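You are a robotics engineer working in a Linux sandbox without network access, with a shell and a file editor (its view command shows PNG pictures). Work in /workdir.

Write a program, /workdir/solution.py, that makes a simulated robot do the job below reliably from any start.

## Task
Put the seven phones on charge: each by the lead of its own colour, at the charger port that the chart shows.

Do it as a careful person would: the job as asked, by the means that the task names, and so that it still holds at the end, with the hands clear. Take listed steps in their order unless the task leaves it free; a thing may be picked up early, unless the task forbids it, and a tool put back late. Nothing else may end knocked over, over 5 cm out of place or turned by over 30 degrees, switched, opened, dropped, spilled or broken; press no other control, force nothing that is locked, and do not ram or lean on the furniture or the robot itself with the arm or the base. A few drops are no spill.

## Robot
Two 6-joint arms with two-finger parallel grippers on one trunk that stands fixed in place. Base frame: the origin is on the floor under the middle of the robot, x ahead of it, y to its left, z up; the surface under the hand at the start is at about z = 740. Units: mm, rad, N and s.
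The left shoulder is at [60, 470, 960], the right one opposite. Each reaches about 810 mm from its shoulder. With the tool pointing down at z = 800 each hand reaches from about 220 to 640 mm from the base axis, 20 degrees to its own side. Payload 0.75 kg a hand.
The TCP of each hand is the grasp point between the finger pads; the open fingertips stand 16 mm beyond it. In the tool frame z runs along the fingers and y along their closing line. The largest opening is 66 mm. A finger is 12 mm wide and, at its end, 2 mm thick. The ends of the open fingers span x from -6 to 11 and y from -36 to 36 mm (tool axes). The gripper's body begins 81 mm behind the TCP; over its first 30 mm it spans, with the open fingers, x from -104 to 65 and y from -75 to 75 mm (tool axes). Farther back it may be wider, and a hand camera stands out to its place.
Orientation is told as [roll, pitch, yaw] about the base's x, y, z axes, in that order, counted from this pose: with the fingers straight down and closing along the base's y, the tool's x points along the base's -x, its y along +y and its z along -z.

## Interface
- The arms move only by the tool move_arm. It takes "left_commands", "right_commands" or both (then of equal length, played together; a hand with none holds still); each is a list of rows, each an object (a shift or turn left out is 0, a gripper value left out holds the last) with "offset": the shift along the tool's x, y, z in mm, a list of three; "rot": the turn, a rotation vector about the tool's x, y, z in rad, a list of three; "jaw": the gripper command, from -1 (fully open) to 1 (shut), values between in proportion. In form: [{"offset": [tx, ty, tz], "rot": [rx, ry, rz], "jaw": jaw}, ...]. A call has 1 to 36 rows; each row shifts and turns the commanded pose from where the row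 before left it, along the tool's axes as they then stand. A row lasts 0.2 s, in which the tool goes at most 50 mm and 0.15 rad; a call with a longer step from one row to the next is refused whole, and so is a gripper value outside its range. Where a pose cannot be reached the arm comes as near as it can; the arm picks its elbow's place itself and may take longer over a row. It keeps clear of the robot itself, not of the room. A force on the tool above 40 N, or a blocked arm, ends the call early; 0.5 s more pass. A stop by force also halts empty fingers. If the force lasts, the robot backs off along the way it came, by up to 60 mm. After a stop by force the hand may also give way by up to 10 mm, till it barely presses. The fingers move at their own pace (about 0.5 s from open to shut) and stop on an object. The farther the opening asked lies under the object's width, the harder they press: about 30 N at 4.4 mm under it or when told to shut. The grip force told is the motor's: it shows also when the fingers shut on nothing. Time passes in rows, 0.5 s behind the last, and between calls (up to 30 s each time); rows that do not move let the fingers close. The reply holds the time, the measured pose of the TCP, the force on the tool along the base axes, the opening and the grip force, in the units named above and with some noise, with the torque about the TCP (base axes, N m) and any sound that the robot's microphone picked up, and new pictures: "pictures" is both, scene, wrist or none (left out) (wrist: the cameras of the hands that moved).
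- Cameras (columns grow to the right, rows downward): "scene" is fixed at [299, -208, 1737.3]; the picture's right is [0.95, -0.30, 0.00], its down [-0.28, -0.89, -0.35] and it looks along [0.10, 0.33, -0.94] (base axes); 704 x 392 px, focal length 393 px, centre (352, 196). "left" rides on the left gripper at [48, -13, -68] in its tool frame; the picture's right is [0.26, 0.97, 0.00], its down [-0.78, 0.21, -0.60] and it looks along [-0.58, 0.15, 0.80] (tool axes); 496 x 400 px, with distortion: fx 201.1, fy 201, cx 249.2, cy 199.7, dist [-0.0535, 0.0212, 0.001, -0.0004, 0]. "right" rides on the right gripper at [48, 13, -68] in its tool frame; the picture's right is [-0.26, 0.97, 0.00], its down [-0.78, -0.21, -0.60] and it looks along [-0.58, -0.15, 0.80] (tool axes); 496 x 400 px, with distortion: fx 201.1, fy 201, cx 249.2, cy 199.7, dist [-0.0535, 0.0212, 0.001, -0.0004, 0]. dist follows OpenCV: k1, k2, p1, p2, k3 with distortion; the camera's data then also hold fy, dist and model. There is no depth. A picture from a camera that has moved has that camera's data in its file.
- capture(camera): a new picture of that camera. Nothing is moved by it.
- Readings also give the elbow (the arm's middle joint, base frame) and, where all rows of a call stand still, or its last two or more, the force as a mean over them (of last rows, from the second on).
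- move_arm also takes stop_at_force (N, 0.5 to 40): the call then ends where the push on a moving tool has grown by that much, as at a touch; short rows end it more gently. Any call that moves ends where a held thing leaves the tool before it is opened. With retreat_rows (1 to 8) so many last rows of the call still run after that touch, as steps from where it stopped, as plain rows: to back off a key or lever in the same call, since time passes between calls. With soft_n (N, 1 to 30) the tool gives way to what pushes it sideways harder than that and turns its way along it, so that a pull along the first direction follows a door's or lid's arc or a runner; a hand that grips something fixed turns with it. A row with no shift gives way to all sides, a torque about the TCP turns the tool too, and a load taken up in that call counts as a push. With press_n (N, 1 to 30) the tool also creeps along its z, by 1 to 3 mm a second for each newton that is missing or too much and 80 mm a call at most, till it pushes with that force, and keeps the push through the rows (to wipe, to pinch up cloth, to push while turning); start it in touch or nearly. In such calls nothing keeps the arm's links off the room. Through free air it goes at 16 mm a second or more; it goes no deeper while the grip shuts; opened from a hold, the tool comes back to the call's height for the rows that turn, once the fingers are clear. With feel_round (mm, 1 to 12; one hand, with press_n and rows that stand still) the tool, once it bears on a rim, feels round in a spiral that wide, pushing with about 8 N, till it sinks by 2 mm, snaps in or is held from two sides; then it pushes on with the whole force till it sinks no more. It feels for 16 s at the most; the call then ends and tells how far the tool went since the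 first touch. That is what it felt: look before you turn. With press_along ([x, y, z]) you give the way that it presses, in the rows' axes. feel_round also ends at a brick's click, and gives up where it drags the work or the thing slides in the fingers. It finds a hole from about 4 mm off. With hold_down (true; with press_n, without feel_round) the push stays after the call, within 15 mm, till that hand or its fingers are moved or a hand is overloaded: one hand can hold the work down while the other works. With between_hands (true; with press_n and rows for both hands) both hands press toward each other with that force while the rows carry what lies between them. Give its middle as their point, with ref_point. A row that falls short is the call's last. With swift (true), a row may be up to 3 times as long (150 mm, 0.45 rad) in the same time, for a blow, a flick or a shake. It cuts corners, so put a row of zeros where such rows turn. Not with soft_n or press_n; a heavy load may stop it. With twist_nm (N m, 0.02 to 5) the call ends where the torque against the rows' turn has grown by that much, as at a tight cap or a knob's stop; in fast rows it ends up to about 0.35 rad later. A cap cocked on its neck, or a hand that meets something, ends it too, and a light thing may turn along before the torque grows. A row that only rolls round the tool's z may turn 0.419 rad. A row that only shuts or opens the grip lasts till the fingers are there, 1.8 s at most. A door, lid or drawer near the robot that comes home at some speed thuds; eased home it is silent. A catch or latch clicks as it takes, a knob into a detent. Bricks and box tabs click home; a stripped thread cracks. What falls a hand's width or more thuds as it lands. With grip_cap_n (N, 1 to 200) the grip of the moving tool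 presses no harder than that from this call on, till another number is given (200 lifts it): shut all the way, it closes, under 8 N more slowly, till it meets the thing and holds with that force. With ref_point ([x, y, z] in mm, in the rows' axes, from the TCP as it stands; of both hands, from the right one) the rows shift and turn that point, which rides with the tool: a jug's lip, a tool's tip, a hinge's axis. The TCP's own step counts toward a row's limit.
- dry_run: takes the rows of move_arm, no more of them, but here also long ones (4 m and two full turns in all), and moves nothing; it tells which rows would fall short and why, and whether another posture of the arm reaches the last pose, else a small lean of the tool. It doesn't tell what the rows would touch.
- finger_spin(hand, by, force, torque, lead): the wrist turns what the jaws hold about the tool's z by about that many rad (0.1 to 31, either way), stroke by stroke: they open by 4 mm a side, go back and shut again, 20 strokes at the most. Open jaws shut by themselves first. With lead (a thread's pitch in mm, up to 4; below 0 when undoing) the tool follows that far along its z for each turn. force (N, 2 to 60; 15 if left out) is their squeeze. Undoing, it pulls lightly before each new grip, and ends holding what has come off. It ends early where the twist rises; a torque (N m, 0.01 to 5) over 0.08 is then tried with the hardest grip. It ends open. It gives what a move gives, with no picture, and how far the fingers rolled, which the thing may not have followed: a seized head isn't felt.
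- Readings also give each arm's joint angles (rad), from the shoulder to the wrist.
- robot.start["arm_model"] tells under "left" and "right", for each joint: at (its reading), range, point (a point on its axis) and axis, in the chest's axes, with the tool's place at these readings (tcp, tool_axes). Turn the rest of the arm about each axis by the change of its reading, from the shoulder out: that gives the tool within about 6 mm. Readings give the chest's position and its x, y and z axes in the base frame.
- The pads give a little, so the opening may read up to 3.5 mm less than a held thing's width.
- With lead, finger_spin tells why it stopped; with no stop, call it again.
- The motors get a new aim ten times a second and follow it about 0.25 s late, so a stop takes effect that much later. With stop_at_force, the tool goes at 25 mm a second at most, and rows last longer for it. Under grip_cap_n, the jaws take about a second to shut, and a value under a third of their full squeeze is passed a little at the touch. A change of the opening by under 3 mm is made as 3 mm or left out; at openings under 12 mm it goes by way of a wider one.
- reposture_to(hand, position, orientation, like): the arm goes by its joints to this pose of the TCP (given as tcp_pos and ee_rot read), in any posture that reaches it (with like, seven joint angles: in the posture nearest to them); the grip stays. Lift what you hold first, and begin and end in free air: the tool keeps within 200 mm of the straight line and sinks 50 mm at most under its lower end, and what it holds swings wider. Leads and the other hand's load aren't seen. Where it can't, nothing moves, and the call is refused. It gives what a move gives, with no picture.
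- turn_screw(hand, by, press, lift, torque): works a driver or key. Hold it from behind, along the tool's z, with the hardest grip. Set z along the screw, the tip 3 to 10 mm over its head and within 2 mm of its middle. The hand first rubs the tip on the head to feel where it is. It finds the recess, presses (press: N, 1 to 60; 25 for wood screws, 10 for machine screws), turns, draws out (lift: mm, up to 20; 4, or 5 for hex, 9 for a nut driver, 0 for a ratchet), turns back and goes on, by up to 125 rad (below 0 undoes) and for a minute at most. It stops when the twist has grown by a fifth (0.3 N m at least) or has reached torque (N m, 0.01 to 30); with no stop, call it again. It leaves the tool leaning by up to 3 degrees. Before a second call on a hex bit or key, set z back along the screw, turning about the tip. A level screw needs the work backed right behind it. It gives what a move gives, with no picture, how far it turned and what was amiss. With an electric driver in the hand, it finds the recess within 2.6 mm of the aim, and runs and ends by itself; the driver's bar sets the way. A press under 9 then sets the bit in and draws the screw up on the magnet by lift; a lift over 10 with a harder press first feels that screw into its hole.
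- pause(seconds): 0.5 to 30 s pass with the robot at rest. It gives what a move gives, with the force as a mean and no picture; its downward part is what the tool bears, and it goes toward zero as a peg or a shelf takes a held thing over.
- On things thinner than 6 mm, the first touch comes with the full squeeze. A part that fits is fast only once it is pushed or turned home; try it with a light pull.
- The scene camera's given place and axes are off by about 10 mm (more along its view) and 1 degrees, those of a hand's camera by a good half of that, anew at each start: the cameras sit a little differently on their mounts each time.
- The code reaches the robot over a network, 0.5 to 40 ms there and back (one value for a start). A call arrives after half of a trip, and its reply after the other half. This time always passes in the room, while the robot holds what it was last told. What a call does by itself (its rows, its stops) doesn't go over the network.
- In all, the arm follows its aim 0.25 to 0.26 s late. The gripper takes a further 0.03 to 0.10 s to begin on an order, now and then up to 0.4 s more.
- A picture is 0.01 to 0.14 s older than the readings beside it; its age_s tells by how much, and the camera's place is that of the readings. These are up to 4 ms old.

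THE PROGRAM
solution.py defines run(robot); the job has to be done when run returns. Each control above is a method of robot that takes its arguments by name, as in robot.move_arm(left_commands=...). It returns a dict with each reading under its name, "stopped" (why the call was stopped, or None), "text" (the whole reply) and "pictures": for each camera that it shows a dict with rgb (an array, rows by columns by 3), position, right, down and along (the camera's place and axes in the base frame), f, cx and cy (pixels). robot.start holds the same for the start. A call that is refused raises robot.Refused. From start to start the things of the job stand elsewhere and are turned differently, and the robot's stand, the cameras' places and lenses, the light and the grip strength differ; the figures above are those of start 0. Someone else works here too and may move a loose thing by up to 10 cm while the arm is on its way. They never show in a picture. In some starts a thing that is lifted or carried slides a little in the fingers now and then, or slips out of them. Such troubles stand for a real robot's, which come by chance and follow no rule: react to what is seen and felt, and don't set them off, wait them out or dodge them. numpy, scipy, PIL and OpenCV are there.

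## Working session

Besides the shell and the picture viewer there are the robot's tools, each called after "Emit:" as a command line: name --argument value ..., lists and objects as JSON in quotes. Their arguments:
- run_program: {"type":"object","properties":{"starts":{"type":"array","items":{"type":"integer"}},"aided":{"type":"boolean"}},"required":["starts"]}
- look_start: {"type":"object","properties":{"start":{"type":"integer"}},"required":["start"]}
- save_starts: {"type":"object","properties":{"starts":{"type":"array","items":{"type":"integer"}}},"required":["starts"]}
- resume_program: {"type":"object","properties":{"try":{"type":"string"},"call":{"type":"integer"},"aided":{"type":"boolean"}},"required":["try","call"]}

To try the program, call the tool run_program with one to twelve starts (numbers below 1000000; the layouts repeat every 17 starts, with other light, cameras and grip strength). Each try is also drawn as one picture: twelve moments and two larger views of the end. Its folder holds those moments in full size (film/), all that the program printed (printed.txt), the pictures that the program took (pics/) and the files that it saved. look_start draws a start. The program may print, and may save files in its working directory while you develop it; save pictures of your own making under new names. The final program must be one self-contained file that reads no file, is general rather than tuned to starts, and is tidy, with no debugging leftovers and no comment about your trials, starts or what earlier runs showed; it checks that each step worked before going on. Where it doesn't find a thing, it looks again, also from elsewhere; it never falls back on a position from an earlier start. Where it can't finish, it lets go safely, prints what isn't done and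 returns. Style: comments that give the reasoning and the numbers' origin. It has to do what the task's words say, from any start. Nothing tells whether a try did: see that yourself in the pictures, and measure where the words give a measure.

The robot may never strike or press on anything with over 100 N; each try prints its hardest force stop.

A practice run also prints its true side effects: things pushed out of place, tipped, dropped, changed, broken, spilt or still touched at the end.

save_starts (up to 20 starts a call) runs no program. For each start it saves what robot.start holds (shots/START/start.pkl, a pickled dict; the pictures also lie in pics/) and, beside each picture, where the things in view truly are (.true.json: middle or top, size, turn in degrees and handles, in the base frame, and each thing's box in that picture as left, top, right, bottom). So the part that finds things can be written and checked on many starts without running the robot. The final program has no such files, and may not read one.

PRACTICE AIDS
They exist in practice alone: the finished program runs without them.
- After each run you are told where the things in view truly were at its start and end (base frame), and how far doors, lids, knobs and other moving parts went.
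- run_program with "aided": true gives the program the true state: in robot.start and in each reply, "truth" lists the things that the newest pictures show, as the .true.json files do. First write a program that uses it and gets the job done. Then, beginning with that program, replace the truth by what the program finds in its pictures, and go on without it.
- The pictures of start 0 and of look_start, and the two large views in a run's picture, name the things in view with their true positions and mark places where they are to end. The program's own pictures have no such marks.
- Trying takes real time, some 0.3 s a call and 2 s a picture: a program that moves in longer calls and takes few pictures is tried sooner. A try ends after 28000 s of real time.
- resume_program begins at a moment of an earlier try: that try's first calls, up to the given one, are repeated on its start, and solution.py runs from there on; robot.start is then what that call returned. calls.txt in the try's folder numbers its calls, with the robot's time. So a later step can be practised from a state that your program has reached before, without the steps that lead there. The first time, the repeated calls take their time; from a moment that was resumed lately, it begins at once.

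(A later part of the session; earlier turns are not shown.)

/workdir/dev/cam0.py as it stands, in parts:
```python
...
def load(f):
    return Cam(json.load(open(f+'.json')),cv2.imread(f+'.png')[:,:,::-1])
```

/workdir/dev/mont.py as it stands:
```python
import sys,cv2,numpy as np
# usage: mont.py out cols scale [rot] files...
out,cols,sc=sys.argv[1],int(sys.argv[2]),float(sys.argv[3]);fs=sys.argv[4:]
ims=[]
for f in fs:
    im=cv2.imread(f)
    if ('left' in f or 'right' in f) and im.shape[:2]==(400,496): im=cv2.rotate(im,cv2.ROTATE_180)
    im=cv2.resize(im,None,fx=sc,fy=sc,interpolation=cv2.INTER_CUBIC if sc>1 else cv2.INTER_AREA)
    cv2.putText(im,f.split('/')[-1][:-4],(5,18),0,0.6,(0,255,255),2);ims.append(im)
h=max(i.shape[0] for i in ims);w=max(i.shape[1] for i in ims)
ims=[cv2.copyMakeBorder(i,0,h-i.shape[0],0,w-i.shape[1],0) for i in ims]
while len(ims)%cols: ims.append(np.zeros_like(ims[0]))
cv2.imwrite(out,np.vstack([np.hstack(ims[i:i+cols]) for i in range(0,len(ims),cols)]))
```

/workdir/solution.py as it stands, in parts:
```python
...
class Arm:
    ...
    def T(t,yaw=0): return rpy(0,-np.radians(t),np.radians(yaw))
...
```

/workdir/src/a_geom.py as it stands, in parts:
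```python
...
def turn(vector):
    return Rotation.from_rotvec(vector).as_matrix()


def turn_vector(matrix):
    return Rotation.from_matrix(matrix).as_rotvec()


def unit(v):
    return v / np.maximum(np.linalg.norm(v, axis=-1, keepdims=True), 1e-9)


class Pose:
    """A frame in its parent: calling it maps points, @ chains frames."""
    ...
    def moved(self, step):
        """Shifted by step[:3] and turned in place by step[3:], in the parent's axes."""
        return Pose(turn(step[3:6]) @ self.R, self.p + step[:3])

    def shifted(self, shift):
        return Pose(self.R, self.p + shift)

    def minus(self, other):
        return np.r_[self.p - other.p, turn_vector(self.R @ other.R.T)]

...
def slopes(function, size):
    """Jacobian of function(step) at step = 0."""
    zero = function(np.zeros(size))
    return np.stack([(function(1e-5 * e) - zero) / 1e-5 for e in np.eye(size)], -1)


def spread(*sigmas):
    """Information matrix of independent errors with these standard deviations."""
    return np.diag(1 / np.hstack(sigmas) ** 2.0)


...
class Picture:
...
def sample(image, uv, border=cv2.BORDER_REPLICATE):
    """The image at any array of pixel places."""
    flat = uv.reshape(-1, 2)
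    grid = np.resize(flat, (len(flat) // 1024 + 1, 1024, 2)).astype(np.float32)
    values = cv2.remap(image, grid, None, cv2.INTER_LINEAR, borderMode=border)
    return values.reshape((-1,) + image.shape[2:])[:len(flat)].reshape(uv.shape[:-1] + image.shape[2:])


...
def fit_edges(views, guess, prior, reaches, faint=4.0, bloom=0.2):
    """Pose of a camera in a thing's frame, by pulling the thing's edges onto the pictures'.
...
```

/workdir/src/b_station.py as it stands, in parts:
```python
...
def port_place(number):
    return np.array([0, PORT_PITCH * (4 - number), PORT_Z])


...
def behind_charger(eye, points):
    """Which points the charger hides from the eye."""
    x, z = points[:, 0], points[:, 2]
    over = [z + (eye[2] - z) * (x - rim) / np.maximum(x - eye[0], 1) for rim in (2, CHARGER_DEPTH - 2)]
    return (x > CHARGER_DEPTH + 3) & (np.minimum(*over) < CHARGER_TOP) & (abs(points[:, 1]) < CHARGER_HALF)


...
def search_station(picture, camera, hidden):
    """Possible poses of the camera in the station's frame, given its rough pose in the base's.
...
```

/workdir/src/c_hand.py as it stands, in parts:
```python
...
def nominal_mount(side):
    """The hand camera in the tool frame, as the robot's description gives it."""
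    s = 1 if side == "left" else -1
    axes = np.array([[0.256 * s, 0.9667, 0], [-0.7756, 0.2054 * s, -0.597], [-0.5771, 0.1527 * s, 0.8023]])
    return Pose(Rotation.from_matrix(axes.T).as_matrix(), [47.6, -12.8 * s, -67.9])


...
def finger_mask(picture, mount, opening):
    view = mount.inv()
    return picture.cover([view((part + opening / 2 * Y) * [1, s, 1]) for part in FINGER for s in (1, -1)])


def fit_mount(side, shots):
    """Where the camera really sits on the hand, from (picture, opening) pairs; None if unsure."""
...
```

```bash
cd /workdir; python - <<'E'
import pickle,glob,sys,numpy as np
for run in sorted(glob.glob('runs/007*')):
    log=pickle.load(open(run+'/log.pkl','rb'))
    print(run,[l['r']['pictures'][l['side']].get('age_s') for l in log if l['r']['pictures'] and l['tag']=='s'][:8])
print(log[12]['r']['text'])
E
cat runs/007_start8/calls.txt | head -20
```

```text
runs/007_start10 [0.048, 0.027, 0.048, 0.045, 0.024, 0.046, 0.046, 0.034]
runs/007_start14 [0.042, 0.036, 0.042, 0.047, 0.051, 0.033, 0.038, 0.043]
runs/007_start2 [0.031, 0.043, 0.041, 0.028, 0.04, 0.029, 0.039, 0.027]
runs/007_start7 [0.037, 0.027, 0.019, 0.035, 0.027, 0.041, 0.034, 0.04]
runs/007_start8 [0.111, 0.122, 0.134, 0.124, 0.122, 0.111, 0.134, 0.113]
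clock: 23.1
left_tcp_pos: [447.7, 348.2, 832.6]
left_ee_rot: [0.002, -0.527, -0.012]
left_force: [-4.7, 2.3, 1.7]
left_ft_torque: [0.02, -0.02, -0.13]
left_opening: 65.9
left_grasp_force: 0.1
left_joint angles: [0.398, 0.223, 0.0, 2.244, -0.82, 0.264, 1.14]
left_elbow: [175.0, 421.8, 1238.9]
right_tcp_pos: [299.9, -446.4, 997.6]
right_ee_rot: [0.017, 0.002, 0.0]
right_force: [3.7, 1.1, 1.2]
right_ft_torque: [0.0, 0.02, -0.07]
right_opening: 65.8
right_grasp_force: 0.0
right_joint angles: [0.084, -0.367, 0.0, 2.152, 0.017, 1.358, 0.079]
right_elbow: [8.0, -473.9, 1261.1]
left joints allow a turn about the tool's z of: [4.189, -1.92]
chest position: [0.0, -0.1, 960.2]
chest axes: [[1.0, 0.0, 0.0], [0.0, 1.0, 0.0], [0.0, 0.0, 1.0]]
1 2.6 s move_arm
2 4.5 s move_arm
3 6.3 s move_arm
4 7.6 s move_arm
5 9.0 s move_arm
6 10.6 s move_arm
7 12.9 s move_arm
8 14.2 s move_arm
9 15.8 s move_arm
10 18.2 s move_arm
11 20.5 s move_arm
12 22.0 s move_arm
13 23.1 s move_arm
14 24.1 s move_arm
15 25.4 s move_arm
16 26.8 s move_arm
17 27.8 s move_arm
18 28.9 s move_arm
19 30.1 s move_arm
20 31.7 s move_arm
```

```bash
cd /workdir; cat > src/d_arm.py <<'E'


# ---------------------------------------------------------------- the arms

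DOWN = np.diag([-1.0, 1.0, -1.0])  # the tool's axes with the fingers straight down
JOINTS = [0, 1, 3, 4, 5, 6]  # the third of the seven readings belongs to no joint


def aim(point, lean, heading=0.0):
    """A hand pose whose fingers lean forward from straight down and face along `heading`."""
    return Pose(turn(heading * Z) @ turn(-lean * Y) @ DOWN, point)


class Chain:
    """One arm's kinematics, from the robot's own model."""

    def __init__(self, start, side):
        model = start["arm_model"][side]
        chest = np.array(start["chest position"])
        self.at = np.array(model["at"])[JOINTS]
        self.limits = np.array(model["range"])[JOINTS]
        self.points = np.array(model["point"])[JOINTS] + chest
        self.axes = unit(np.array(model["axis"])[JOINTS])
        self.tool = Pose(Rotation.from_matrix(np.array(model["tool_axes"]).T).as_matrix(), model["tcp"] + chest)

    def forward(self, q):
        """Tool pose and its Jacobian."""
        link, points, axes = Pose(), [], []
        for point, axis, R in zip(self.points, self.axes, turn(self.axes * (q - self.at)[:, None])):
            points.append(link(point))
            axes.append(link.R @ axis)
            link = link @ Pose(R, point - R @ point)
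        tool = link @ self.tool
        return tool, np.vstack([np.cross(axes, tool.p - np.array(points)).T, np.array(axes).T])

    def solve(self, pose, q):
        """Joint angles near q that give this pose, or None."""
        q = np.array(q)
        for _ in range(40):
            tool, J = self.forward(q)
            step = np.linalg.lstsq(J, pose.minus(tool), rcond=None)[0]
            if abs(step).max() < 1e-6:
                return q if ((q > self.limits[:, 0]) & (q < self.limits[:, 1])).all() else None
            q += step * min(1, 0.3 / abs(step).max())
        return None


class Arm:
    """Moves one hand in the station's frame and learns, from every picture, where it truly is.

    A Kalman filter holds the station's place in the base frame (x, y, z, yaw), the six joints'
    zero errors, what is left of the camera mount's error, and a small local error (gear play)
    that fades as the hand moves on.
    """
    STATIC = np.r_[100, 100, 4, 0.2, np.array([1.2, 0.6, 0.6, 3.5, 2, 3.5]) * DEG, [0.7] * 3, [0.3 * DEG] * 3]
    LOCAL = np.r_[[0.5] * 3, [0.15 * DEG] * 3]

    def __init__(self, robot, side):
        self.robot, self.side = robot, side
        self.sign = 1 if side == "left" else -1
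        self.chain = Chain(robot.start, side)
        self.mount = nominal_mount(side)
        self.state = np.r_[500.0, 100.0, TABLE_Z, np.zeros(19)]  # a rough middle of the table
        self.doubt = np.diag(np.r_[self.STATIC, self.LOCAL] ** 2)
        self.q = None
        self.read(robot.start)
        self.command = self.told

    def read(self, reply):
        def own(name):
            return np.array(reply[f"{self.side}_{name}"], float)
        q = own("joint angles")[JOINTS]
        if self.q is not None:
            keep = np.r_[np.ones(16), np.full(6, np.exp(-abs(q - self.q).sum() / 0.3))]
            self.state *= keep
            self.doubt = self.doubt * np.outer(keep, keep) + np.diag(np.r_[np.zeros(16), self.LOCAL ** 2] * (1 - keep ** 2))
        self.q, self.reply = q, reply
        self.told = Pose(Rotation.from_euler("xyz", own("ee_rot")).as_matrix() @ DOWN, own("tcp_pos"))
        self.opening, self.force = float(own("opening")), own("force")

    @staticmethod
    def station_in_base(state):
        return Pose(turn(state[3] * Z), state[:3])

    def camera_at(self, q, state):
        tool = self.chain.forward(q + state[4:10])[0]
        return (self.station_in_base(state).inv() @ tool @ self.mount.moved(state[10:16])).moved(state[16:])

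    @property
    def camera(self):
        return self.camera_at(self.q, self.state)

    @property
    def hand(self):
        return self.camera @ self.mount.inv()

    def joints_for(self, hand, near=None):
        """The readings at which the fingers would truly have this pose, or None."""
        camera = (hand @ self.mount).moved(-self.state[16:])
        tool = self.station_in_base(self.state) @ camera @ self.mount.moved(self.state[10:16]).inv()
        q = self.chain.solve(tool, self.q if near is None else near)
        return None if q is None else q - self.state[4:10]

    # ---- seeing

    def picture(self):
        pictures = self.reply["pictures"] or self.robot.capture(camera=self.side)["pictures"]
        picture = Picture(pictures[self.side])
        picture.fingers = finger_mask(picture, self.mount, self.opening)
        return picture

    def camera_slopes(self):
        camera = self.camera
        return slopes(lambda step: self.camera_at(self.q, self.state + step).minus(camera), len(self.state))

    def learn(self, fit):
        """Takes in a measured camera pose."""
        before = self.state
        noise = np.linalg.inv(fit.information + spread([1e3] * 3, [10] * 3))
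        for _ in range(3):
            H = self.camera_slopes()
            gain = self.doubt @ H.T @ np.linalg.inv(H @ self.doubt @ H.T + noise)
            self.state = before + gain @ (fit.pose.minus(self.camera) + H @ (self.state - before))
        self.doubt = self.doubt - gain @ H @ self.doubt

    def locate(self, picture, afresh=False, covered=0):
        """Matches the station to the picture and learns from it. Returns the fit, or None."""
        hidden = cv2.dilate(picture.fingers | covered, np.ones((7, 7)))

        def usable(camera, edges, uv):
            return ~behind_charger(camera.p, edges.points) & (sample(hidden, uv) == 0)

        H = self.camera_slopes()
        doubt = H @ self.doubt @ H.T
        if afresh:
            guesses = search_station(picture, self.told @ self.mount, hidden)
            prior = spread([20] * 3, [3 * DEG] * 3)
        else:
            draws = np.random.default_rng(0).multivariate_normal(np.zeros(6), doubt, 12)
            guesses = [self.camera] + [self.camera.moved(1.5 * draw) for draw in draws]
            prior = np.linalg.inv(9 * doubt)
        fits = []
        for guess in guesses:
            fits.append(fit_edges([(picture, picture.value, STATION, usable)], guess, prior, (5, 4, 3, 2, 2, 1.5, 1.5)))
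            if fits[-1].share > 0.8 and not afresh:
                break
        # A right match seats over 80 % of the edges that leads do not cover, a wrong one under half.
        fit = max(fits, key=lambda f: len(f.seated), default=None)
        if fit is None or fit.share < 0.55 or len(fit.seated) < 25:
            return None
        self.learn(fit)
        return fit

    # ---- moving

    def rows_to(self, pose, pace=35.0, count=1):
        """Rows that take the command straight to this base-frame pose at `pace` mm a row."""
        shift, spin = pose.p - self.command.p, turn_vector(self.command.R.T @ pose.R)
        count = max(count, int(np.ceil(max(np.linalg.norm(shift) / pace, np.linalg.norm(spin) / 0.12))))
        rows = [{"offset": ((self.command.R @ turn(spin * k / count)).T @ shift / count).tolist(),
                 "rot": (spin / count).tolist()} for k in range(count)]
        self.command = pose
        return rows

    def play(self, rows, look=False, **options):
        for first in range(0, len(rows), 36):
            last = first + 36 >= len(rows)
            self.read(self.robot.move_arm(**{f"{self.side}_commands": rows[first:first + 36]}, **options,
                                          **({"pictures": "wrist"} if look and last else {})))
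            if self.reply["stopped"]:
                self.command = self.told
                return False
        return True

    def go(self, *hands, opening=None, pace=35.0, look=False, **options):
        """Through these hand poses, with the fingers going to `opening` on the way."""
        rows, q = [], self.q
        for hand in hands:
            q = self.joints_for(hand, q)
            if q is None:
                raise Trouble(f"the {self.side} hand cannot reach {hand.p.round()}")
            rows += self.rows_to(self.chain.forward(q)[0], pace)
        # A picture is older than its readings, so the arm must have come to rest before it.
        rows += [{} for _ in range(2)]
        if opening is not None:
            rows[0]["jaw"] = 1 - opening / 33
        return self.play(rows, look, **options)

    def grip(self, opening, look=False):
        return self.play([{"jaw": 1 - opening / 33}, {}], look)


class Trouble(Exception):
    """A step did not work out."""
E
cat > dev/devbase.py <<'E'


import pickle, time, os, sys
np.set_printoptions(suppress=True, linewidth=200, precision=2)
SC=np.r_[1,1,1,57.3,57.3,57.3]
LOG=[]
class Spy:
    """records every call"""
    def __init__(s,robot): s.robot=robot;s.start=robot.start;s.Refused=robot.Refused;s.n=0
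    def __getattr__(s,name):
        f=getattr(s.robot,name)
        def g(**k):
            r=f(**k);s.n+=1;LOG.append(dict(n=s.n,name=name,args=k,r=r));return r
        return g
def say(a,tag,target=None):
    h=a.hand
    print(f'#{a.robot.n}',tag,a.side,'hand',h.p.round(2),'err',(h.minus(target)*SC).round(2) if target else '','cmd-told',(a.command.minus(a.told)*SC).round(1),'F',a.force,'op',a.opening,a.reply[a.side+'_grasp_force'],a.reply['stopped'])
def save_arms(name,arms,**more):
    pickle.dump(({a.side:dict(state=a.state,doubt=a.doubt,mount=(a.mount.R,a.mount.p),command=(a.command.R,a.command.p)) for a in arms},more),open(name,'wb'))
def load_arms(name,arms):
    d,more=pickle.load(open(name,'rb'))
    for a in arms:
        if a.side in d: v=d[a.side];a.state=v['state'];a.doubt=v['doubt'];a.mount=Pose(*v['mount']);a.command=Pose(*v['command'])
    return more
def dump(): pickle.dump(LOG,open('log.pkl','wb'))
def calib(a):
    p=[400,400,850] if a.side=='left' else [370,-150,850]
    a.play(a.rows_to(aim(p,-20*DEG))+[{}],True);shots=[(a.picture(),a.opening)]
    a.grip(34,True);shots.append((a.picture(),a.opening))
    a.mount=fit_mount(a.side,shots);print(a.mount.minus(nominal_mount(a.side))*SC)
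    rows=a.rows_to(aim([420,150 if a.side=='left' else 0,910],42*DEG));rows[0]['jaw']=-1
    a.play(rows+[{},{}],True);f=a.locate(a.picture(),afresh=True);print(len(f.seated),f.share,a.state[:4])
    y=75 if a.side=='left' else -100
    for h in [aim([-60,y,140],35*DEG),aim([-30,y+a.sign*50,115],30*DEG),aim([-80,y+a.sign*80,100],28*DEG,-a.sign*20*DEG),aim([-80,y-a.sign*40,90],35*DEG,a.sign*15*DEG),aim([-70,y,70],35*DEG)]:
        a.go(h,look=True);c=a.camera;f=a.locate(a.picture());print('  cal',f and (len(f.seated),round(f.share,2),(a.camera.minus(c)*SC).round(2)))
    print(a.state*np.r_[1,1,1,[57.3]*7,SC,SC])
E
cat > dev/mk.sh <<'E'
#!/bin/bash
cd /workdir; cat src/[a-y]_*.py dev/devbase.py "$@" > solution.py; python -c "import ast;ast.parse(open('solution.py').read())"
E
chmod +x dev/mk.sh
cat > dev/e1.py <<'E'
def settle(a,h,n=4,tol=0.7):
    for k in range(n):
        e=h.minus(a.hand)
        if np.linalg.norm(e[:3])<tol: break
        e[:3]=a.station_in_base(a.state).R@e[:3]
        a.play(a.rows_to(a.command.moved(e))+[{}]);say(a,'  settle',h)
def run(robot):
    robot=Spy(robot);L=Arm(robot,'left');R=Arm(robot,'right')
    R.play(R.rows_to(aim([300,-450,1000],0)))
    calib(L)
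    tr={t['name']:t for l in LOG for t in (l['r'].get('truth') or [])};print(list(tr))
    t=tr['wide yellow plug'];S=L.station_in_base(L.state);c=S.inv()(t['centre']);hd=(t['yaw']+90)*DEG-L.state[3];print(t,c)
    P=Pose(turn(hd*Z),[c[0],c[1],4.5]);lean=35*DEG
    G=P@aim([-14,0,14.7],lean)
    L.go(G.shifted(50*Z),opening=36,look=True);L.locate(L.picture());say(L,'above',G.shifted(50*Z))
    L.go(G.shifted(15*Z),look=True,pace=15);L.locate(L.picture());say(L,'near',G.shifted(15*Z))
    settle(L,G.shifted(12*Z))
    L.play(L.rows_to(L.command.shifted(G.p-L.hand.p),4)+[{}],True);L.locate(L.picture());say(L,'down',G)
    settle(L,G)
    L.grip(0,True);say(L,'grip',G);held=L.hand.inv()@P
    L.go(G.shifted(50*Z),look=True,pace=15);L.locate(L.picture());say(L,'lift');print(L.reply.get('truth'))
    A=Pose(np.eye(3),port_place(3)-[18.5+15,0,0])@held.inv()
    L.go(A.shifted([-30,0,15]),A,look=True,pace=20);f=L.locate(L.picture());say(L,'front',A);print(f and (f.share,len(f.seated)))
    settle(L,A,6,.4);L.grip(0,True);f=L.locate(L.picture());say(L,'front',A)
    save_arms('arms.pkl',[L,R],held=(held.R,held.p));dump()
E
dev/mk.sh dev/e1.py
```

```text
(no output)
```

Emit:
run_program --starts '[8]' --aided true

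```text
start 8: the program ran to its end; ended at 41 s after 30 calls; force stops 0; side effects: ch yellow lead a is still touched; picture: runs/008_start8/film.png
truly, at the start (base frame, mm): red lead middle [250.0, 216.0, 742.0]; wide red plug middle [326.0, 295.0, 744.0], turned -56.0 degrees; narrow red plug middle [350.0, 256.0, 744.0], turned -56.0 degrees; white lead middle [345.0, 347.0, 742.0]; wide white plug middle [452.0, 372.0, 744.0], turned -89.0 degrees; narrow white plug middle [451.0, 326.0, 744.0], turned -89.0 degrees; green lead middle [278.0, 82.0, 742.0]; wide green plug middle [380.0, 123.0, 744.0], turned -80.0 degrees; narrow green plug middle [385.0, 78.0, 744.0], turned -80.0 degrees; yellow lead middle [357.0, 119.0, 743.0]; wide yellow plug middle [463.0, 148.0, 744.0], turned -88.0 degrees; narrow yellow plug middle [463.0, 102.0, 744.0], turned -88.0 degrees; blue lead middle [284.0, -134.0, 742.0]; wide blue plug middle [382.0, -85.0, 744.0], turned -76.0 degrees; narrow blue plug middle [391.0, -130.0, 744.0], turned -76.0 degrees; purple lead middle [288.0, -60.0, 742.0]
truly, at the end (base frame, mm): red lead middle [250.0, 216.0, 742.0]; white lead middle [345.0, 347.0, 742.0]; wide white plug middle [452.0, 372.0, 744.0], turned -89.0 degrees; narrow white plug middle [451.0, 326.0, 744.0], turned -89.0 degrees; green lead middle [278.0, 82.0, 742.0]; wide green plug middle [380.0, 123.0, 744.0], turned -80.0 degrees; narrow green plug middle [385.0, 78.0, 744.0], turned -80.0 degrees; yellow lead middle [372.0, 123.0, 747.0]; wide yellow plug middle [489.0, 136.0, 761.0], turned -88.0 degrees; narrow yellow plug middle [464.0, 102.0, 744.0], turned -84.0 degrees; blue lead middle [284.0, -134.0, 742.0]; wide blue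 plug middle [382.0, -85.0, 744.0], turned -76.0 degrees; narrow blue plug middle [391.0, -130.0, 744.0], turned -76.0 degrees; purple lead middle [288.0, -60.0, 742.0]; wide purple plug middle [369.0, 15.0, 744.0], turned -59.0 degrees; narrow purple plug middle [391.0, -26.0, 744.0], turned -59.0 degrees
: [740.0, 748.0]}, {'name': 'yellow lead', 'centre': [359.0, 118.0, 756.0], 'corners': [[440.0, 101.0, 744.0], [440.0, 140.0, 788.0], [292.0, 132.0, 749.0], [293.0, 99.0, 744.0]], 'top_z': 788.0}, {'name': 'wide yellow plug', 'centre': [465.0, 142.0, 788.0], 'size': [17.0, 9.0, 37.0], 'yaw': -87.0, 'tilt': 90, 'foot_top_z': [784.0, 793.0]}, {'name': 'narrow yellow plug', 'centre': [463.0, 102.0, 744.0], 'size': [13.0, 8.0, 32.0], 'yaw': -88.0, 'tilt': 90, 'foot_top_z': [740.0, 748.0]}, {'name': 'blue lead', 'centre': [284.0, -134.0, 742.0], 'corners': [[369.0, -136.0, 744.0], [358.0, -91.0, 744.0], [219.0, -132.0, 742.0], [227.0, -168.0, 742.0]], 'top_z': 744.0}, {'name': 'wide blue plug', 'centre': [382.0, -85.0, 744.0], 'size': [17.0, 9.0, 37.0], 'yaw': -76.0, 'tilt': 90, 'foot_top_z': [740.0, 749.0]}, {'name': 'narrow blue plug', 'centre': [391.0, -130.0, 744.0], 'size': [13.0, 8.0, 32.0], 'yaw': -76.0, 'tilt': 90, 'foot_top_z': [740.0, 748.0]}, {'name': 'purple lead', 'centre': [288.0, -60.0, 742.0], 'corners': [[371.0, -38.0, 744.0], [347.0, 2.0, 744.0], [223.0, -80.0, 742.0], [243.0, -110.0, 742.0]], 'top_z': 744.0}]
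#23 front left hand [-48.19  46.34  37.58] err [-0.98  0.31  2.35  0.28 -0.29  0.01] cmd-told [ 0.8 -0.7 -1.7 -0.4  0.3 -0.1] F [-4.8  4.5  2.4] op 15.8 28.2 None
(np.float64(0.7647058823529411), 65)
#24   settle left hand [-48.17  45.97  35.62] err [-0.96 -0.06  0.38 -0.13  0.03 -0.05] cmd-told [ 1.8 -0.3 -2.1 -0.1  0.3 -0.1] F [-5.   4.3  2.3] op 15.8 27.5 None
#25   settle left hand [-46.35  46.59  34.67] err [ 0.87  0.56 -0.56 -0.16  0.04  0.02] cmd-told [ 1.1 -1.  -1.8  0.   0.1  0. ] F [-6.3  4.8  3.2] op 15.8 28.3 None
#26   settle left hand [-46.23  46.74  35.09] err [ 0.99  0.7  -0.14  0.02  0.14  0.08] cmd-told [-0.  -1.5 -1.6 -0.   0.  -0.2] F [-5.4  5.2  1.7] op 15.8 28.3 None
#27   settle left hand [-46.23  46.74  35.09] err [ 0.99  0.7  -0.14  0.02  0.14  0.08] cmd-told [-1.1 -2.1 -1.4 -0.  -0.1 -0.2] F [-3.8  5.1  2.3] op 15.8 27.9 None
#28   settle left hand [-44.47  46.56  36.34] err [ 2.75  0.53  1.1  -0.01 -0.49  0.06] cmd-told [-3.9 -2.8 -2.4 -0.1  0.5 -0.3] F [-1.8  2.5  2.5] op 15.8 27.8 None
#29   settle left hand [-45.75  45.17  35.91] err [ 1.47 -0.86  0.67 -0.33 -0.27  0.13] cmd-told [-5.7 -2.6 -3.1  0.3  0.7 -0.6] F [ 0.8 -0.2  1.4] op 15.8 28.2 None
#30 front left hand [-45.56  45.08  35.59] err [ 1.65 -0.95  0.36 -0.46 -0.25  0.15] cmd-told [-5.5 -2.5 -3.   0.3  0.7 -0.6] F [ 1.6 -0.8  0.4] op 15.8 28.0 None
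```

```bash
cd /workdir; cut -c1-220 runs/008_start8/printed.txt | head -32; ls runs/008_start8/pics/*.png | tr '\n' ' '; python dev/mont.py v/b.png 3 1.3 $(ls runs/008_start8/pics/*left.png | tail -7 | head -5) runs/008_start8/pics/030_left.png
```

```text
[-12.21   4.56  11.56  -0.38  -0.49  -0.03]
557 0.9703832752613241 [520.93 101.53 742.15   0.02]
  cal (511, np.float64(0.97), array([ 0.62,  0.62,  0.77, -0.25, -0.17,  0.09]))
  cal (412, np.float64(0.95), array([ 1.46, -0.64,  0.47, -0.12,  0.03,  0.04]))
  cal (225, np.float64(0.97), array([ 0.86, -0.41,  0.19, -0.02,  0.2 , -0.14]))
  cal (343, np.float64(0.97), array([ 0.2 ,  0.07, -0.55,  0.06, -0.13,  0.07]))
  cal (226, np.float64(0.97), array([ 0.67,  0.32,  0.22,  0.08, -0.08,  0.17]))
[520.67  98.77 742.17   0.66  -0.09   0.28  -0.53  -2.71  -1.     1.86  -0.04   0.06  -0.23  -0.09  -0.39  -0.02   0.35   0.29   0.13   0.05  -0.03   0.11]
['red lead', 'wide red plug', 'narrow red plug', 'white lead', 'wide white plug', 'narrow white plug', 'green lead', 'wide green plug', 'narrow green plug', 'yellow lead', 'wide yellow plug', 'narrow yellow plug', 'blue 
{'name': 'wide yellow plug', 'centre': [463.0, 148.0, 744.0], 'size': [17.0, 9.0, 37.0], 'yaw': -88.0, 'tilt': 90, 'foot_top_z': [740.0, 749.0]} [-57.09  49.89   1.83]
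#10 above left hand [-70.64  53.57  70.65] err [ 0.45  4.    1.45 -0.03 -0.37  0.42] cmd-told [-0.6 -4.3 -1.6  0.   0.4 -0.4] F [-4.3  5.8  2.3] op 36.0 0.0 None
#11 near left hand [-71.25  52.27  35.76] err [-0.16  2.7   1.56  0.24  0.03 -0.33] cmd-told [ 0.  -2.2 -1.8 -0.1  0.   0.3] F [-4.4  4.4  2.2] op 36.0 0.0 None
#12   settle left hand [-70.45  50.56  30.4 ] err [ 0.64  0.99 -0.8   0.15 -0.03  0.02] cmd-told [-1.3 -3.7 -1.8 -0.3  0.1  0.3] F [-3.6  5.1  2.8] op 36.0 0.1 None
#13   settle left hand [-69.22  49.66  31.75] err [ 1.87  0.1   0.55  0.05 -0.21  0.15] cmd-told [-3.  -3.6 -1.6 -0.4  0.3  0.1] F [-4.7  5.4  3.2] op 36.0 0.0 None
#14   settle left hand [-69.22  49.66  31.75] err [ 1.87  0.1   0.55 -0.02 -0.21  0.25] cmd-told [-4.9 -3.6 -2.1 -0.4  0.6 -0.1] F [-1.6  2.3  1.5] op 36.0 0.0 None
#15   settle left hand [-70.54  48.4   31.29] err [ 0.55 -1.16  0.09 -0.36  0.02  0.39] cmd-told [-5.3 -2.4 -2.3  0.   0.5 -0.5] F [-0.7  1.1  0.9] op 36.0 0.0 None
#16 down left hand [-70.8   48.28  21.52] err [ 0.29 -1.28  2.32 -0.39  0.03 -0.02] cmd-told [-5.7 -1.  -4.8 -0.1  0.7 -0.1] F [0.8 1.3 3.2] op 36.0 0.1 None
#17   settle left hand [-71.12  48.39  19.75] err [-0.03 -1.17  0.55 -0.12 -0.14 -0.14] cmd-told [-6.  -0.6 -5.2  0.2  0.7 -0.1] F [-0.5  1.1  3.3] op 35.8 0.1 None
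#18   settle left hand [-71.21  48.65  18.88] err [-0.12 -0.92 -0.32 -0.15 -0.13  0.01] cmd-told [-6.1  0.5 -5.7  0.3  1.  -0.1] F [ 0.6 -0.8  3.3] op 36.0 0.0 None
#19   settle left hand [-71.21  48.65  18.88] err [-0.12 -0.92 -0.32 -0.15 -0.13  0.01] cmd-told [-6.   1.4 -5.4  0.4  1.2 -0.1] F [ 0.5 -0.1  3.3] op 35.8 0.1 None
#20   settle left hand [-70.96  48.23  20.09] err [ 0.13 -1.33  0.89 -0.14 -0.1  -0.  ] cmd-told [-5.7  1.9 -5.   0.4  1.  -0. ] F [1.5 0.2 3. ] op 36.3 1.2 None
#21 grip left hand [-70.8   49.6   19.57] err [ 0.29  0.04  0.37  0.01 -0.03  0.02] cmd-told [-5.7  1.9 -5.   0.4  1.  -0. ] F [ 1.  -2.9  5.3] op 15.8 27.9 None
#22 lift left hand [-69.34  50.54  63.23] err  cmd-told [-1.5 -1.2  6.3 -0.8  0.   0.1] F [ 5.6 -5.6 -3.8] op 15.8 28.1 None
[{'name': 'red lead', 'centre': [250.0, 216.0, 742.0], 'corners': [[331.0, 243.0, 744.0], [305.0, 281.0, 744.0], [185.0, 197.0, 742.0], [208.0, 166.0, 742.0]], 'top_z': 744.0}, {'name': 'wide red plug', 'centre': [326.0,
#23 front left hand [-48.19  46.34  37.58] err [-0.98  0.31  2.35  0.28 -0.29  0.01] cmd-told [ 0.8 -0.7 -1.7 -0.4  0.3 -0.1] F [-4.8  4.5  2.4] op 15.8 28.2 None
(np.float64(0.7647058823529411), 65)
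#24   settle left hand [-48.17  45.97  35.62] err [-0.96 -0.06  0.38 -0.13  0.03 -0.05] cmd-told [ 1.8 -0.3 -2.1 -0.1  0.3 -0.1] F [-5.   4.3  2.3] op 15.8 27.5 None
#25   settle left hand [-46.35  46.59  34.67] err [ 0.87  0.56 -0.56 -0.16  0.04  0.02] cmd-told [ 1.1 -1.  -1.8  0.   0.1  0. ] F [-6.3  4.8  3.2] op 15.8 28.3 None
#26   settle left hand [-46.23  46.74  35.09] err [ 0.99  0.7  -0.14  0.02  0.14  0.08] cmd-told [-0.  -1.5 -1.6 -0.   0.  -0.2] F [-5.4  5.2  1.7] op 15.8 28.3 None
#27   settle left hand [-46.23  46.74  35.09] err [ 0.99  0.7  -0.14  0.02  0.14  0.08] cmd-told [-1.1 -2.1 -1.4 -0.  -0.1 -0.2] F [-3.8  5.1  2.3] op 15.8 27.9 None
#28   settle left hand [-44.47  46.56  36.34] err [ 2.75  0.53  1.1  -0.01 -0.49  0.06] cmd-told [-3.9 -2.8 -2.4 -0.1  0.5 -0.3] F [-1.8  2.5  2.5] op 15.8 27.8 None
#29   settle left hand [-45.75  45.17  35.91] err [ 1.47 -0.86  0.67 -0.33 -0.27  0.13] cmd-told [-5.7 -2.6 -3.1  0.3  0.7 -0.6] F [ 0.8 -0.2  1.4] op 15.8 28.2 None
runs/008_start8/pics/000_left.png runs/008_start8/pics/000_right.png runs/008_start8/pics/000_scene.png runs/008_start8/pics/002_left.png runs/008_start8/pics/003_left.png runs/008_start8/pics/005_left.png runs/008_start8/pics/006_left.png runs/008_start8/pics/008_left.png runs/008_start8/pics/009_left.png runs/008_start8/pics/010_left.png runs/008_start8/pics/012_left.png runs/008_start8/pics/013_left.png runs/008_start8/pics/014_left.png runs/008_start8/pics/020_left.png runs/008_start8/pics/026_left.png runs/008_start8/pics/027_left.png runs/008_start8/pics/029_left.png runs/008_start8/pics/037_left.png [ WARN:0@0.044] global loadsave.cpp:275 findDecoder imread_('runs/008_start8/pics/030_left.png'): can't open/read file: check file path/integrity
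Traceback (most recent call last):
  File "/workdir/dev/mont.py", line 7, in <module>
    if ('left' in f or 'right' in f) and im.shape[:2]==(400,496): im=cv2.rotate(im,cv2.ROTATE_180)
                                         ^^^^^^^^
AttributeError: 'NoneType' object has no attribute 'shape'
```

View /workdir/v/b.png

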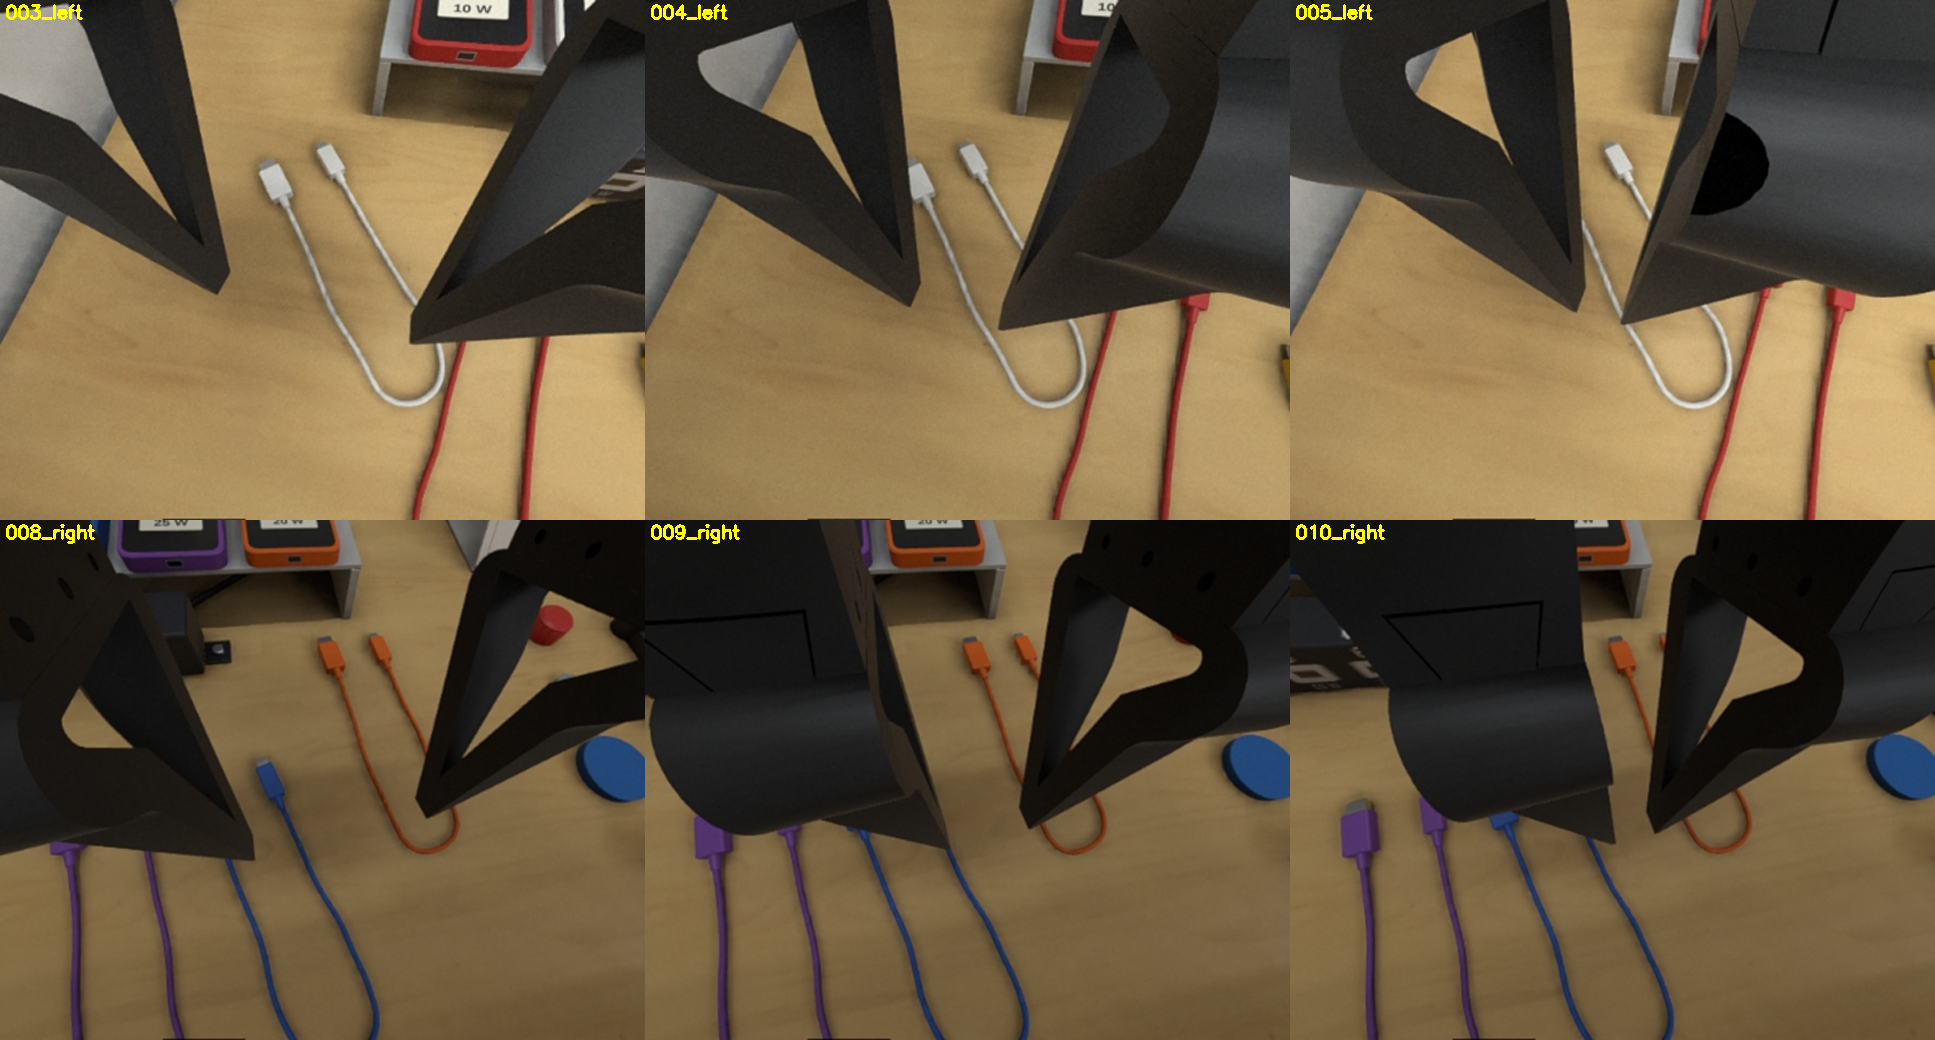

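```bash
cd /workdir; python dev/mont.py v/b.png 3 1.2 $(ls runs/008_start8/pics/*left.png | tail -6)
```

```text
(no output)
```

View /workdir/v/b.png

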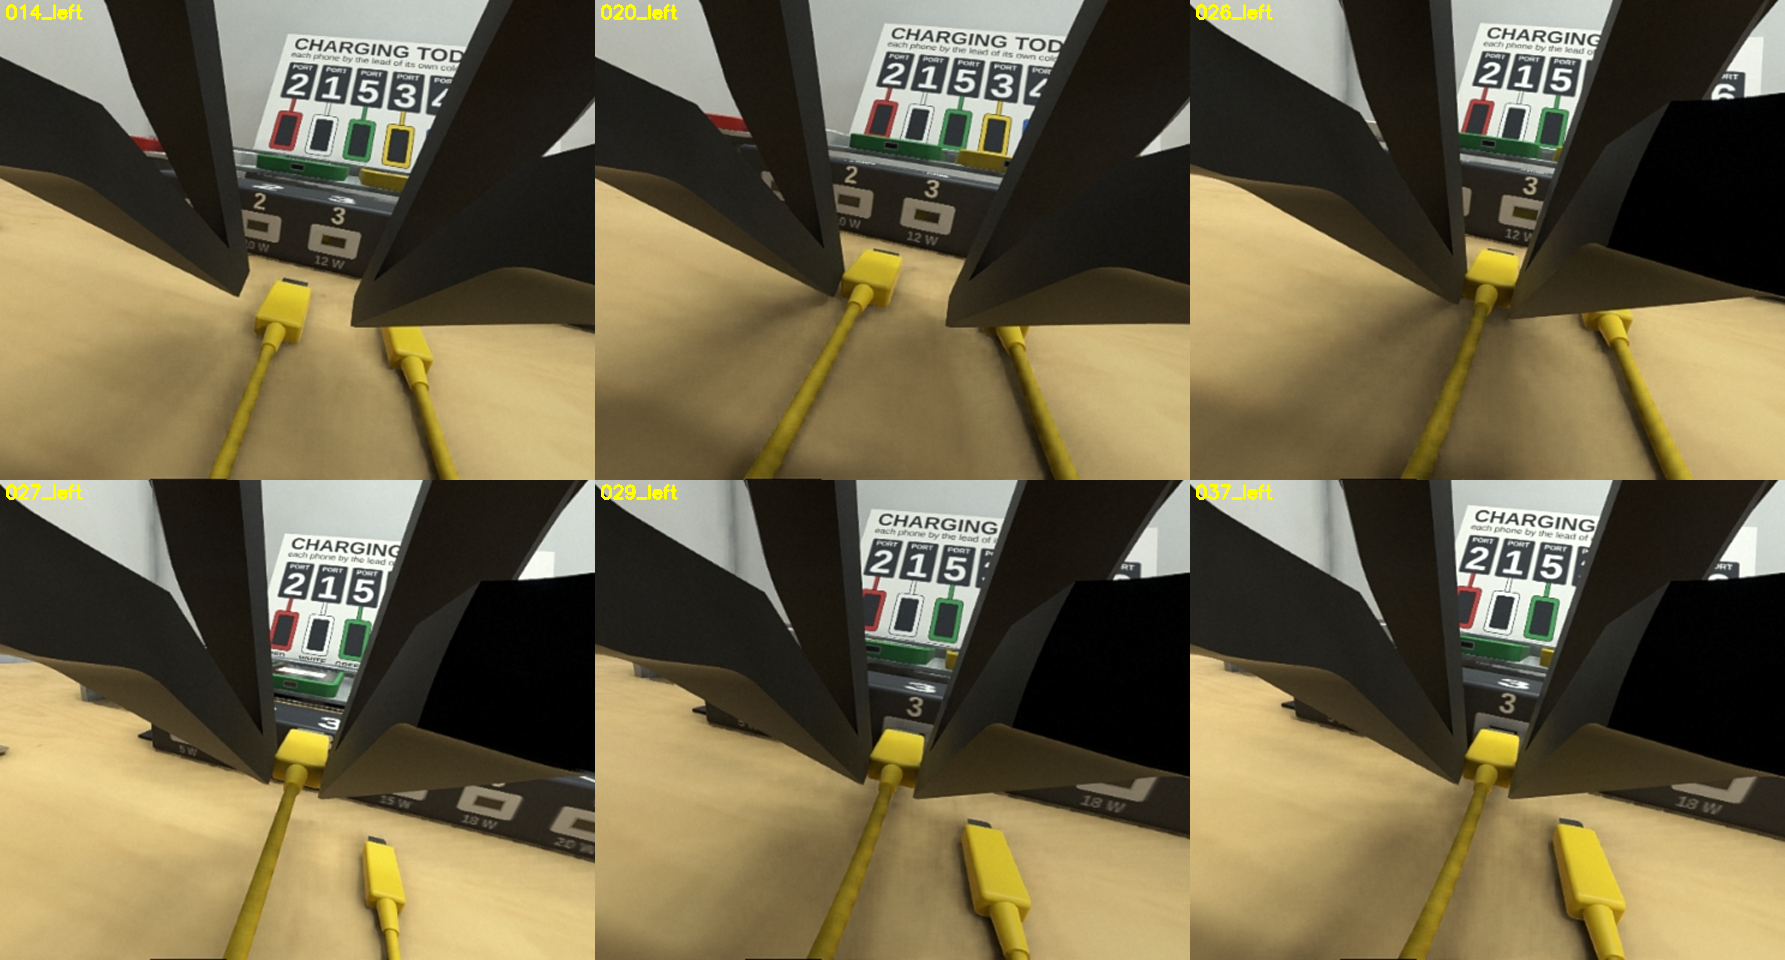

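```bash
cd /workdir; cat >> dev/devbase.py <<'E'
def tru(r,name):
    for t in r.get('truth') or []:
        if t['name']==name: return t['centre'],t['yaw'],t['tilt']
def extra(r):
    return [l for l in r['text'].split('\n') if not l.startswith(('left','right','chest','clock'))]
E
cat > dev/e2.py <<'E'
def run(robot):
    robot=Spy(robot);L=Arm(robot,'left');R=Arm(robot,'right')
    m=load_arms('/workdir/runs/008_start8/arms.pkl',[L,R]);held=Pose(*m['held'])
    for k in range(12):
        L.play(L.rows_to(L.command.shifted([4,0,0]),2)+[{}],k%2==1)
        P=L.hand@held
        print(k,'tip',(P([18.5,0,0])-port_place(3)).round(2),'cmd-told',(L.command.minus(L.told)*SC).round(1),'F',L.force,L.reply['stopped'],extra(L.reply),tru(L.reply,'wide yellow plug'))
        if L.reply['stopped']: break
    dump()
E
dev/mk.sh dev/e2.py
```

```text
(no output)
```

Emit:
resume_program --try "008_start8" --call 30 --aided true

```text
start 8: the program ran to its end; ended at 55 s after 12 calls; force stops 1, the hardest at 40 N; side effects: ch yellow lead a is still touched; picture: runs/009_start8/film.png
truly, at the start (base frame, mm): red lead middle [250.0, 216.0, 742.0]; wide red plug middle [326.0, 295.0, 744.0], turned -56.0 degrees; narrow red plug middle [350.0, 256.0, 744.0], turned -56.0 degrees; white lead middle [345.0, 347.0, 742.0]; wide white plug middle [452.0, 372.0, 744.0], turned -89.0 degrees; narrow white plug middle [451.0, 326.0, 744.0], turned -89.0 degrees; green lead middle [278.0, 82.0, 742.0]; wide green plug middle [380.0, 123.0, 744.0], turned -80.0 degrees; narrow green plug middle [385.0, 78.0, 744.0], turned -80.0 degrees; yellow lead middle [357.0, 119.0, 743.0]; wide yellow plug middle [463.0, 148.0, 744.0], turned -88.0 degrees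; narrow yellow plug middle [463.0, 102.0, 744.0], turned -88.0 degrees; blue lead middle [284.0, -134.0, 742.0]; wide blue plug middle [382.0, -85.0, 744.0], turned -76.0 degrees; narrow blue plug middle [391.0, -130.0, 744.0], turned -76.0 degrees; purple lead middle [288.0, -60.0, 742.0]
truly, at the end (base frame, mm): red lead middle [250.0, 216.0, 742.0]; white lead middle [345.0, 347.0, 742.0]; wide white plug middle [452.0, 372.0, 744.0], turned -89.0 degrees; narrow white plug middle [451.0, 326.0, 744.0], turned -89.0 degrees; green lead middle [278.0, 82.0, 742.0]; wide green plug middle [380.0, 123.0, 744.0], turned -80.0 degrees; narrow green plug middle [385.0, 78.0, 744.0], turned -80.0 degrees; yellow lead middle [375.0, 120.0, 743.0]; wide yellow plug middle [492.0, 122.0, 748.0], turned -90.0 degrees; narrow yellow plug middle [467.0, 101.0, 744.0], turned -82.0 degrees; blue lead middle [284.0, -134.0, 742.0]; wide blue plug middle [382.0, -85.0, 744.0], turned -76.0 degrees; narrow blue plug middle [391.0, -130.0, 744.0], turned -76.0 degrees; purple lead middle [288.0, -60.0, 742.0]; wide purple plug middle [369.0, 15.0, 744.0], turned -59.0 degrees; narrow purple plug middle [391.0, -26.0, 744.0], turned -59.0 degrees
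0 tip [-13.95  -1.11  -0.03] cmd-told [-0.6 -2.4 -1.8  0.   0.4 -0.1] F [-4.1  5.2  1.1] None [] ([488.0, 136.0, 760.0], -88.0, 90)
1 tip [-12.24  -3.4   -1.04] cmd-told [ 1.2 -0.2 -1.6 -0.1  0.3 -0. ] F [-5.6  5.7  2. ] None [] ([490.0, 133.0, 759.0], -88.0, 90)
2 tip [-10.67  -4.77  -1.52] cmd-told [ 4.3  0.9 -0.9 -0.2  0.1  0.2] F [-7.9  5.7  3.3] None [] ([491.0, 132.0, 759.0], -89.0, 90)
3 tip [-10.86  -5.72  -3.86] cmd-told [ 8.   2.2  0.8 -0.3 -0.3  0.4] F [-12.4   7.9   2.7] None [] ([491.0, 131.0, 757.0], -89.0, 90)
4 tip [-10.52  -7.38  -6.54] cmd-told [11.6  4.1  3.2 -0.4 -0.5  0.5] F [-15.4   7.5   3.9] None [] ([491.0, 129.0, 755.0], -89.0, 90)
5 tip [-10.87  -9.33  -7.57] cmd-told [15.7  5.4  4.7 -0.6 -0.8  0.7] F [-17.9   9.5   4.9] None [] ([491.0, 128.0, 753.0], -89.0, 90)
6 tip [-10.21 -10.59  -9.9 ] cmd-told [19.7  6.8  7.3 -0.7 -1.2  0.9] F [-20.3   9.8   4.1] None [] ([491.0, 127.0, 751.0], -90.0, 92)
7 tip [-10.24 -11.37 -12.86] cmd-told [23.6  8.1  9.4 -1.  -1.5  1. ] F [-22.4  11.7   4.6] None [] ([492.0, 126.0, 750.0], -90.0, 94)
8 tip [ -9.97 -12.52 -15.93] cmd-told [27.2  9.3 11.9 -1.2 -1.9  1.3] F [-24.1  12.2   4. ] None [] ([492.0, 125.0, 748.0], -90.0, 98)
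9 tip [ -9.04 -13.61 -16.6 ] cmd-told [30.6  9.9 13.  -1.4 -2.3  1.2] F [-27.7  14.9   6.7] None [] ([492.0, 124.0, 748.0], -90.0, 99)
10 tip [ -8.43 -14.36 -17.27] cmd-told [33.5 11.  13.4 -1.7 -2.4  1.3] F [-32.2  15.6   8.9] None [] ([492.0, 123.0, 748.0], -90.0, 99)
11 tip [ -7.53 -15.08 -16.92] cmd-told [0. 0. 0. 0. 0. 0.] F [-0.8  0.8  3.5] stopped in row 3 (left hand): the force on the tool passed its limit at 40 N (the readings are from after the stop); the commanded pose is now the measured one ['stops so far: 1, the hardest at 40 N', 'stopped in row 3 (left hand): the force on the tool passed its limit at 40 N (the readings are from after the stop); the commanded pose is now the measured one'] ([492.0, 122.0, 748.0], -90.0, 100)
```

```bash
cd /workdir; cat > dev/e2.py <<'E'
def run(robot):
    robot=Spy(robot);L=Arm(robot,'left');R=Arm(robot,'right')
    m=load_arms('/workdir/runs/008_start8/arms.pkl',[L,R]);held=Pose(*m['held'])@Pose(p=[10.5,0,0])
    def rep(k):
        P=L.hand@held
        print(k,L.reply['clock'],'tip',(P([18.5,0,0])-port_place(3)).round(2),(turn_vector(P.R)*57).round(1),'cmd-told',(L.command.minus(L.told)*SC).round(1),'F',L.force,extra(L.reply),tru(L.reply,'wide yellow plug'))
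    rep('start')
    L.play([{}]*4,True,press_n=15,press_along=(L.hand.R.T@X).tolist(),feel_round=4);rep('feel')
    L.play([{}]*4,True);rep('rest')
    dump()
E
dev/mk.sh dev/e2.py
```

```text
(no output)
```

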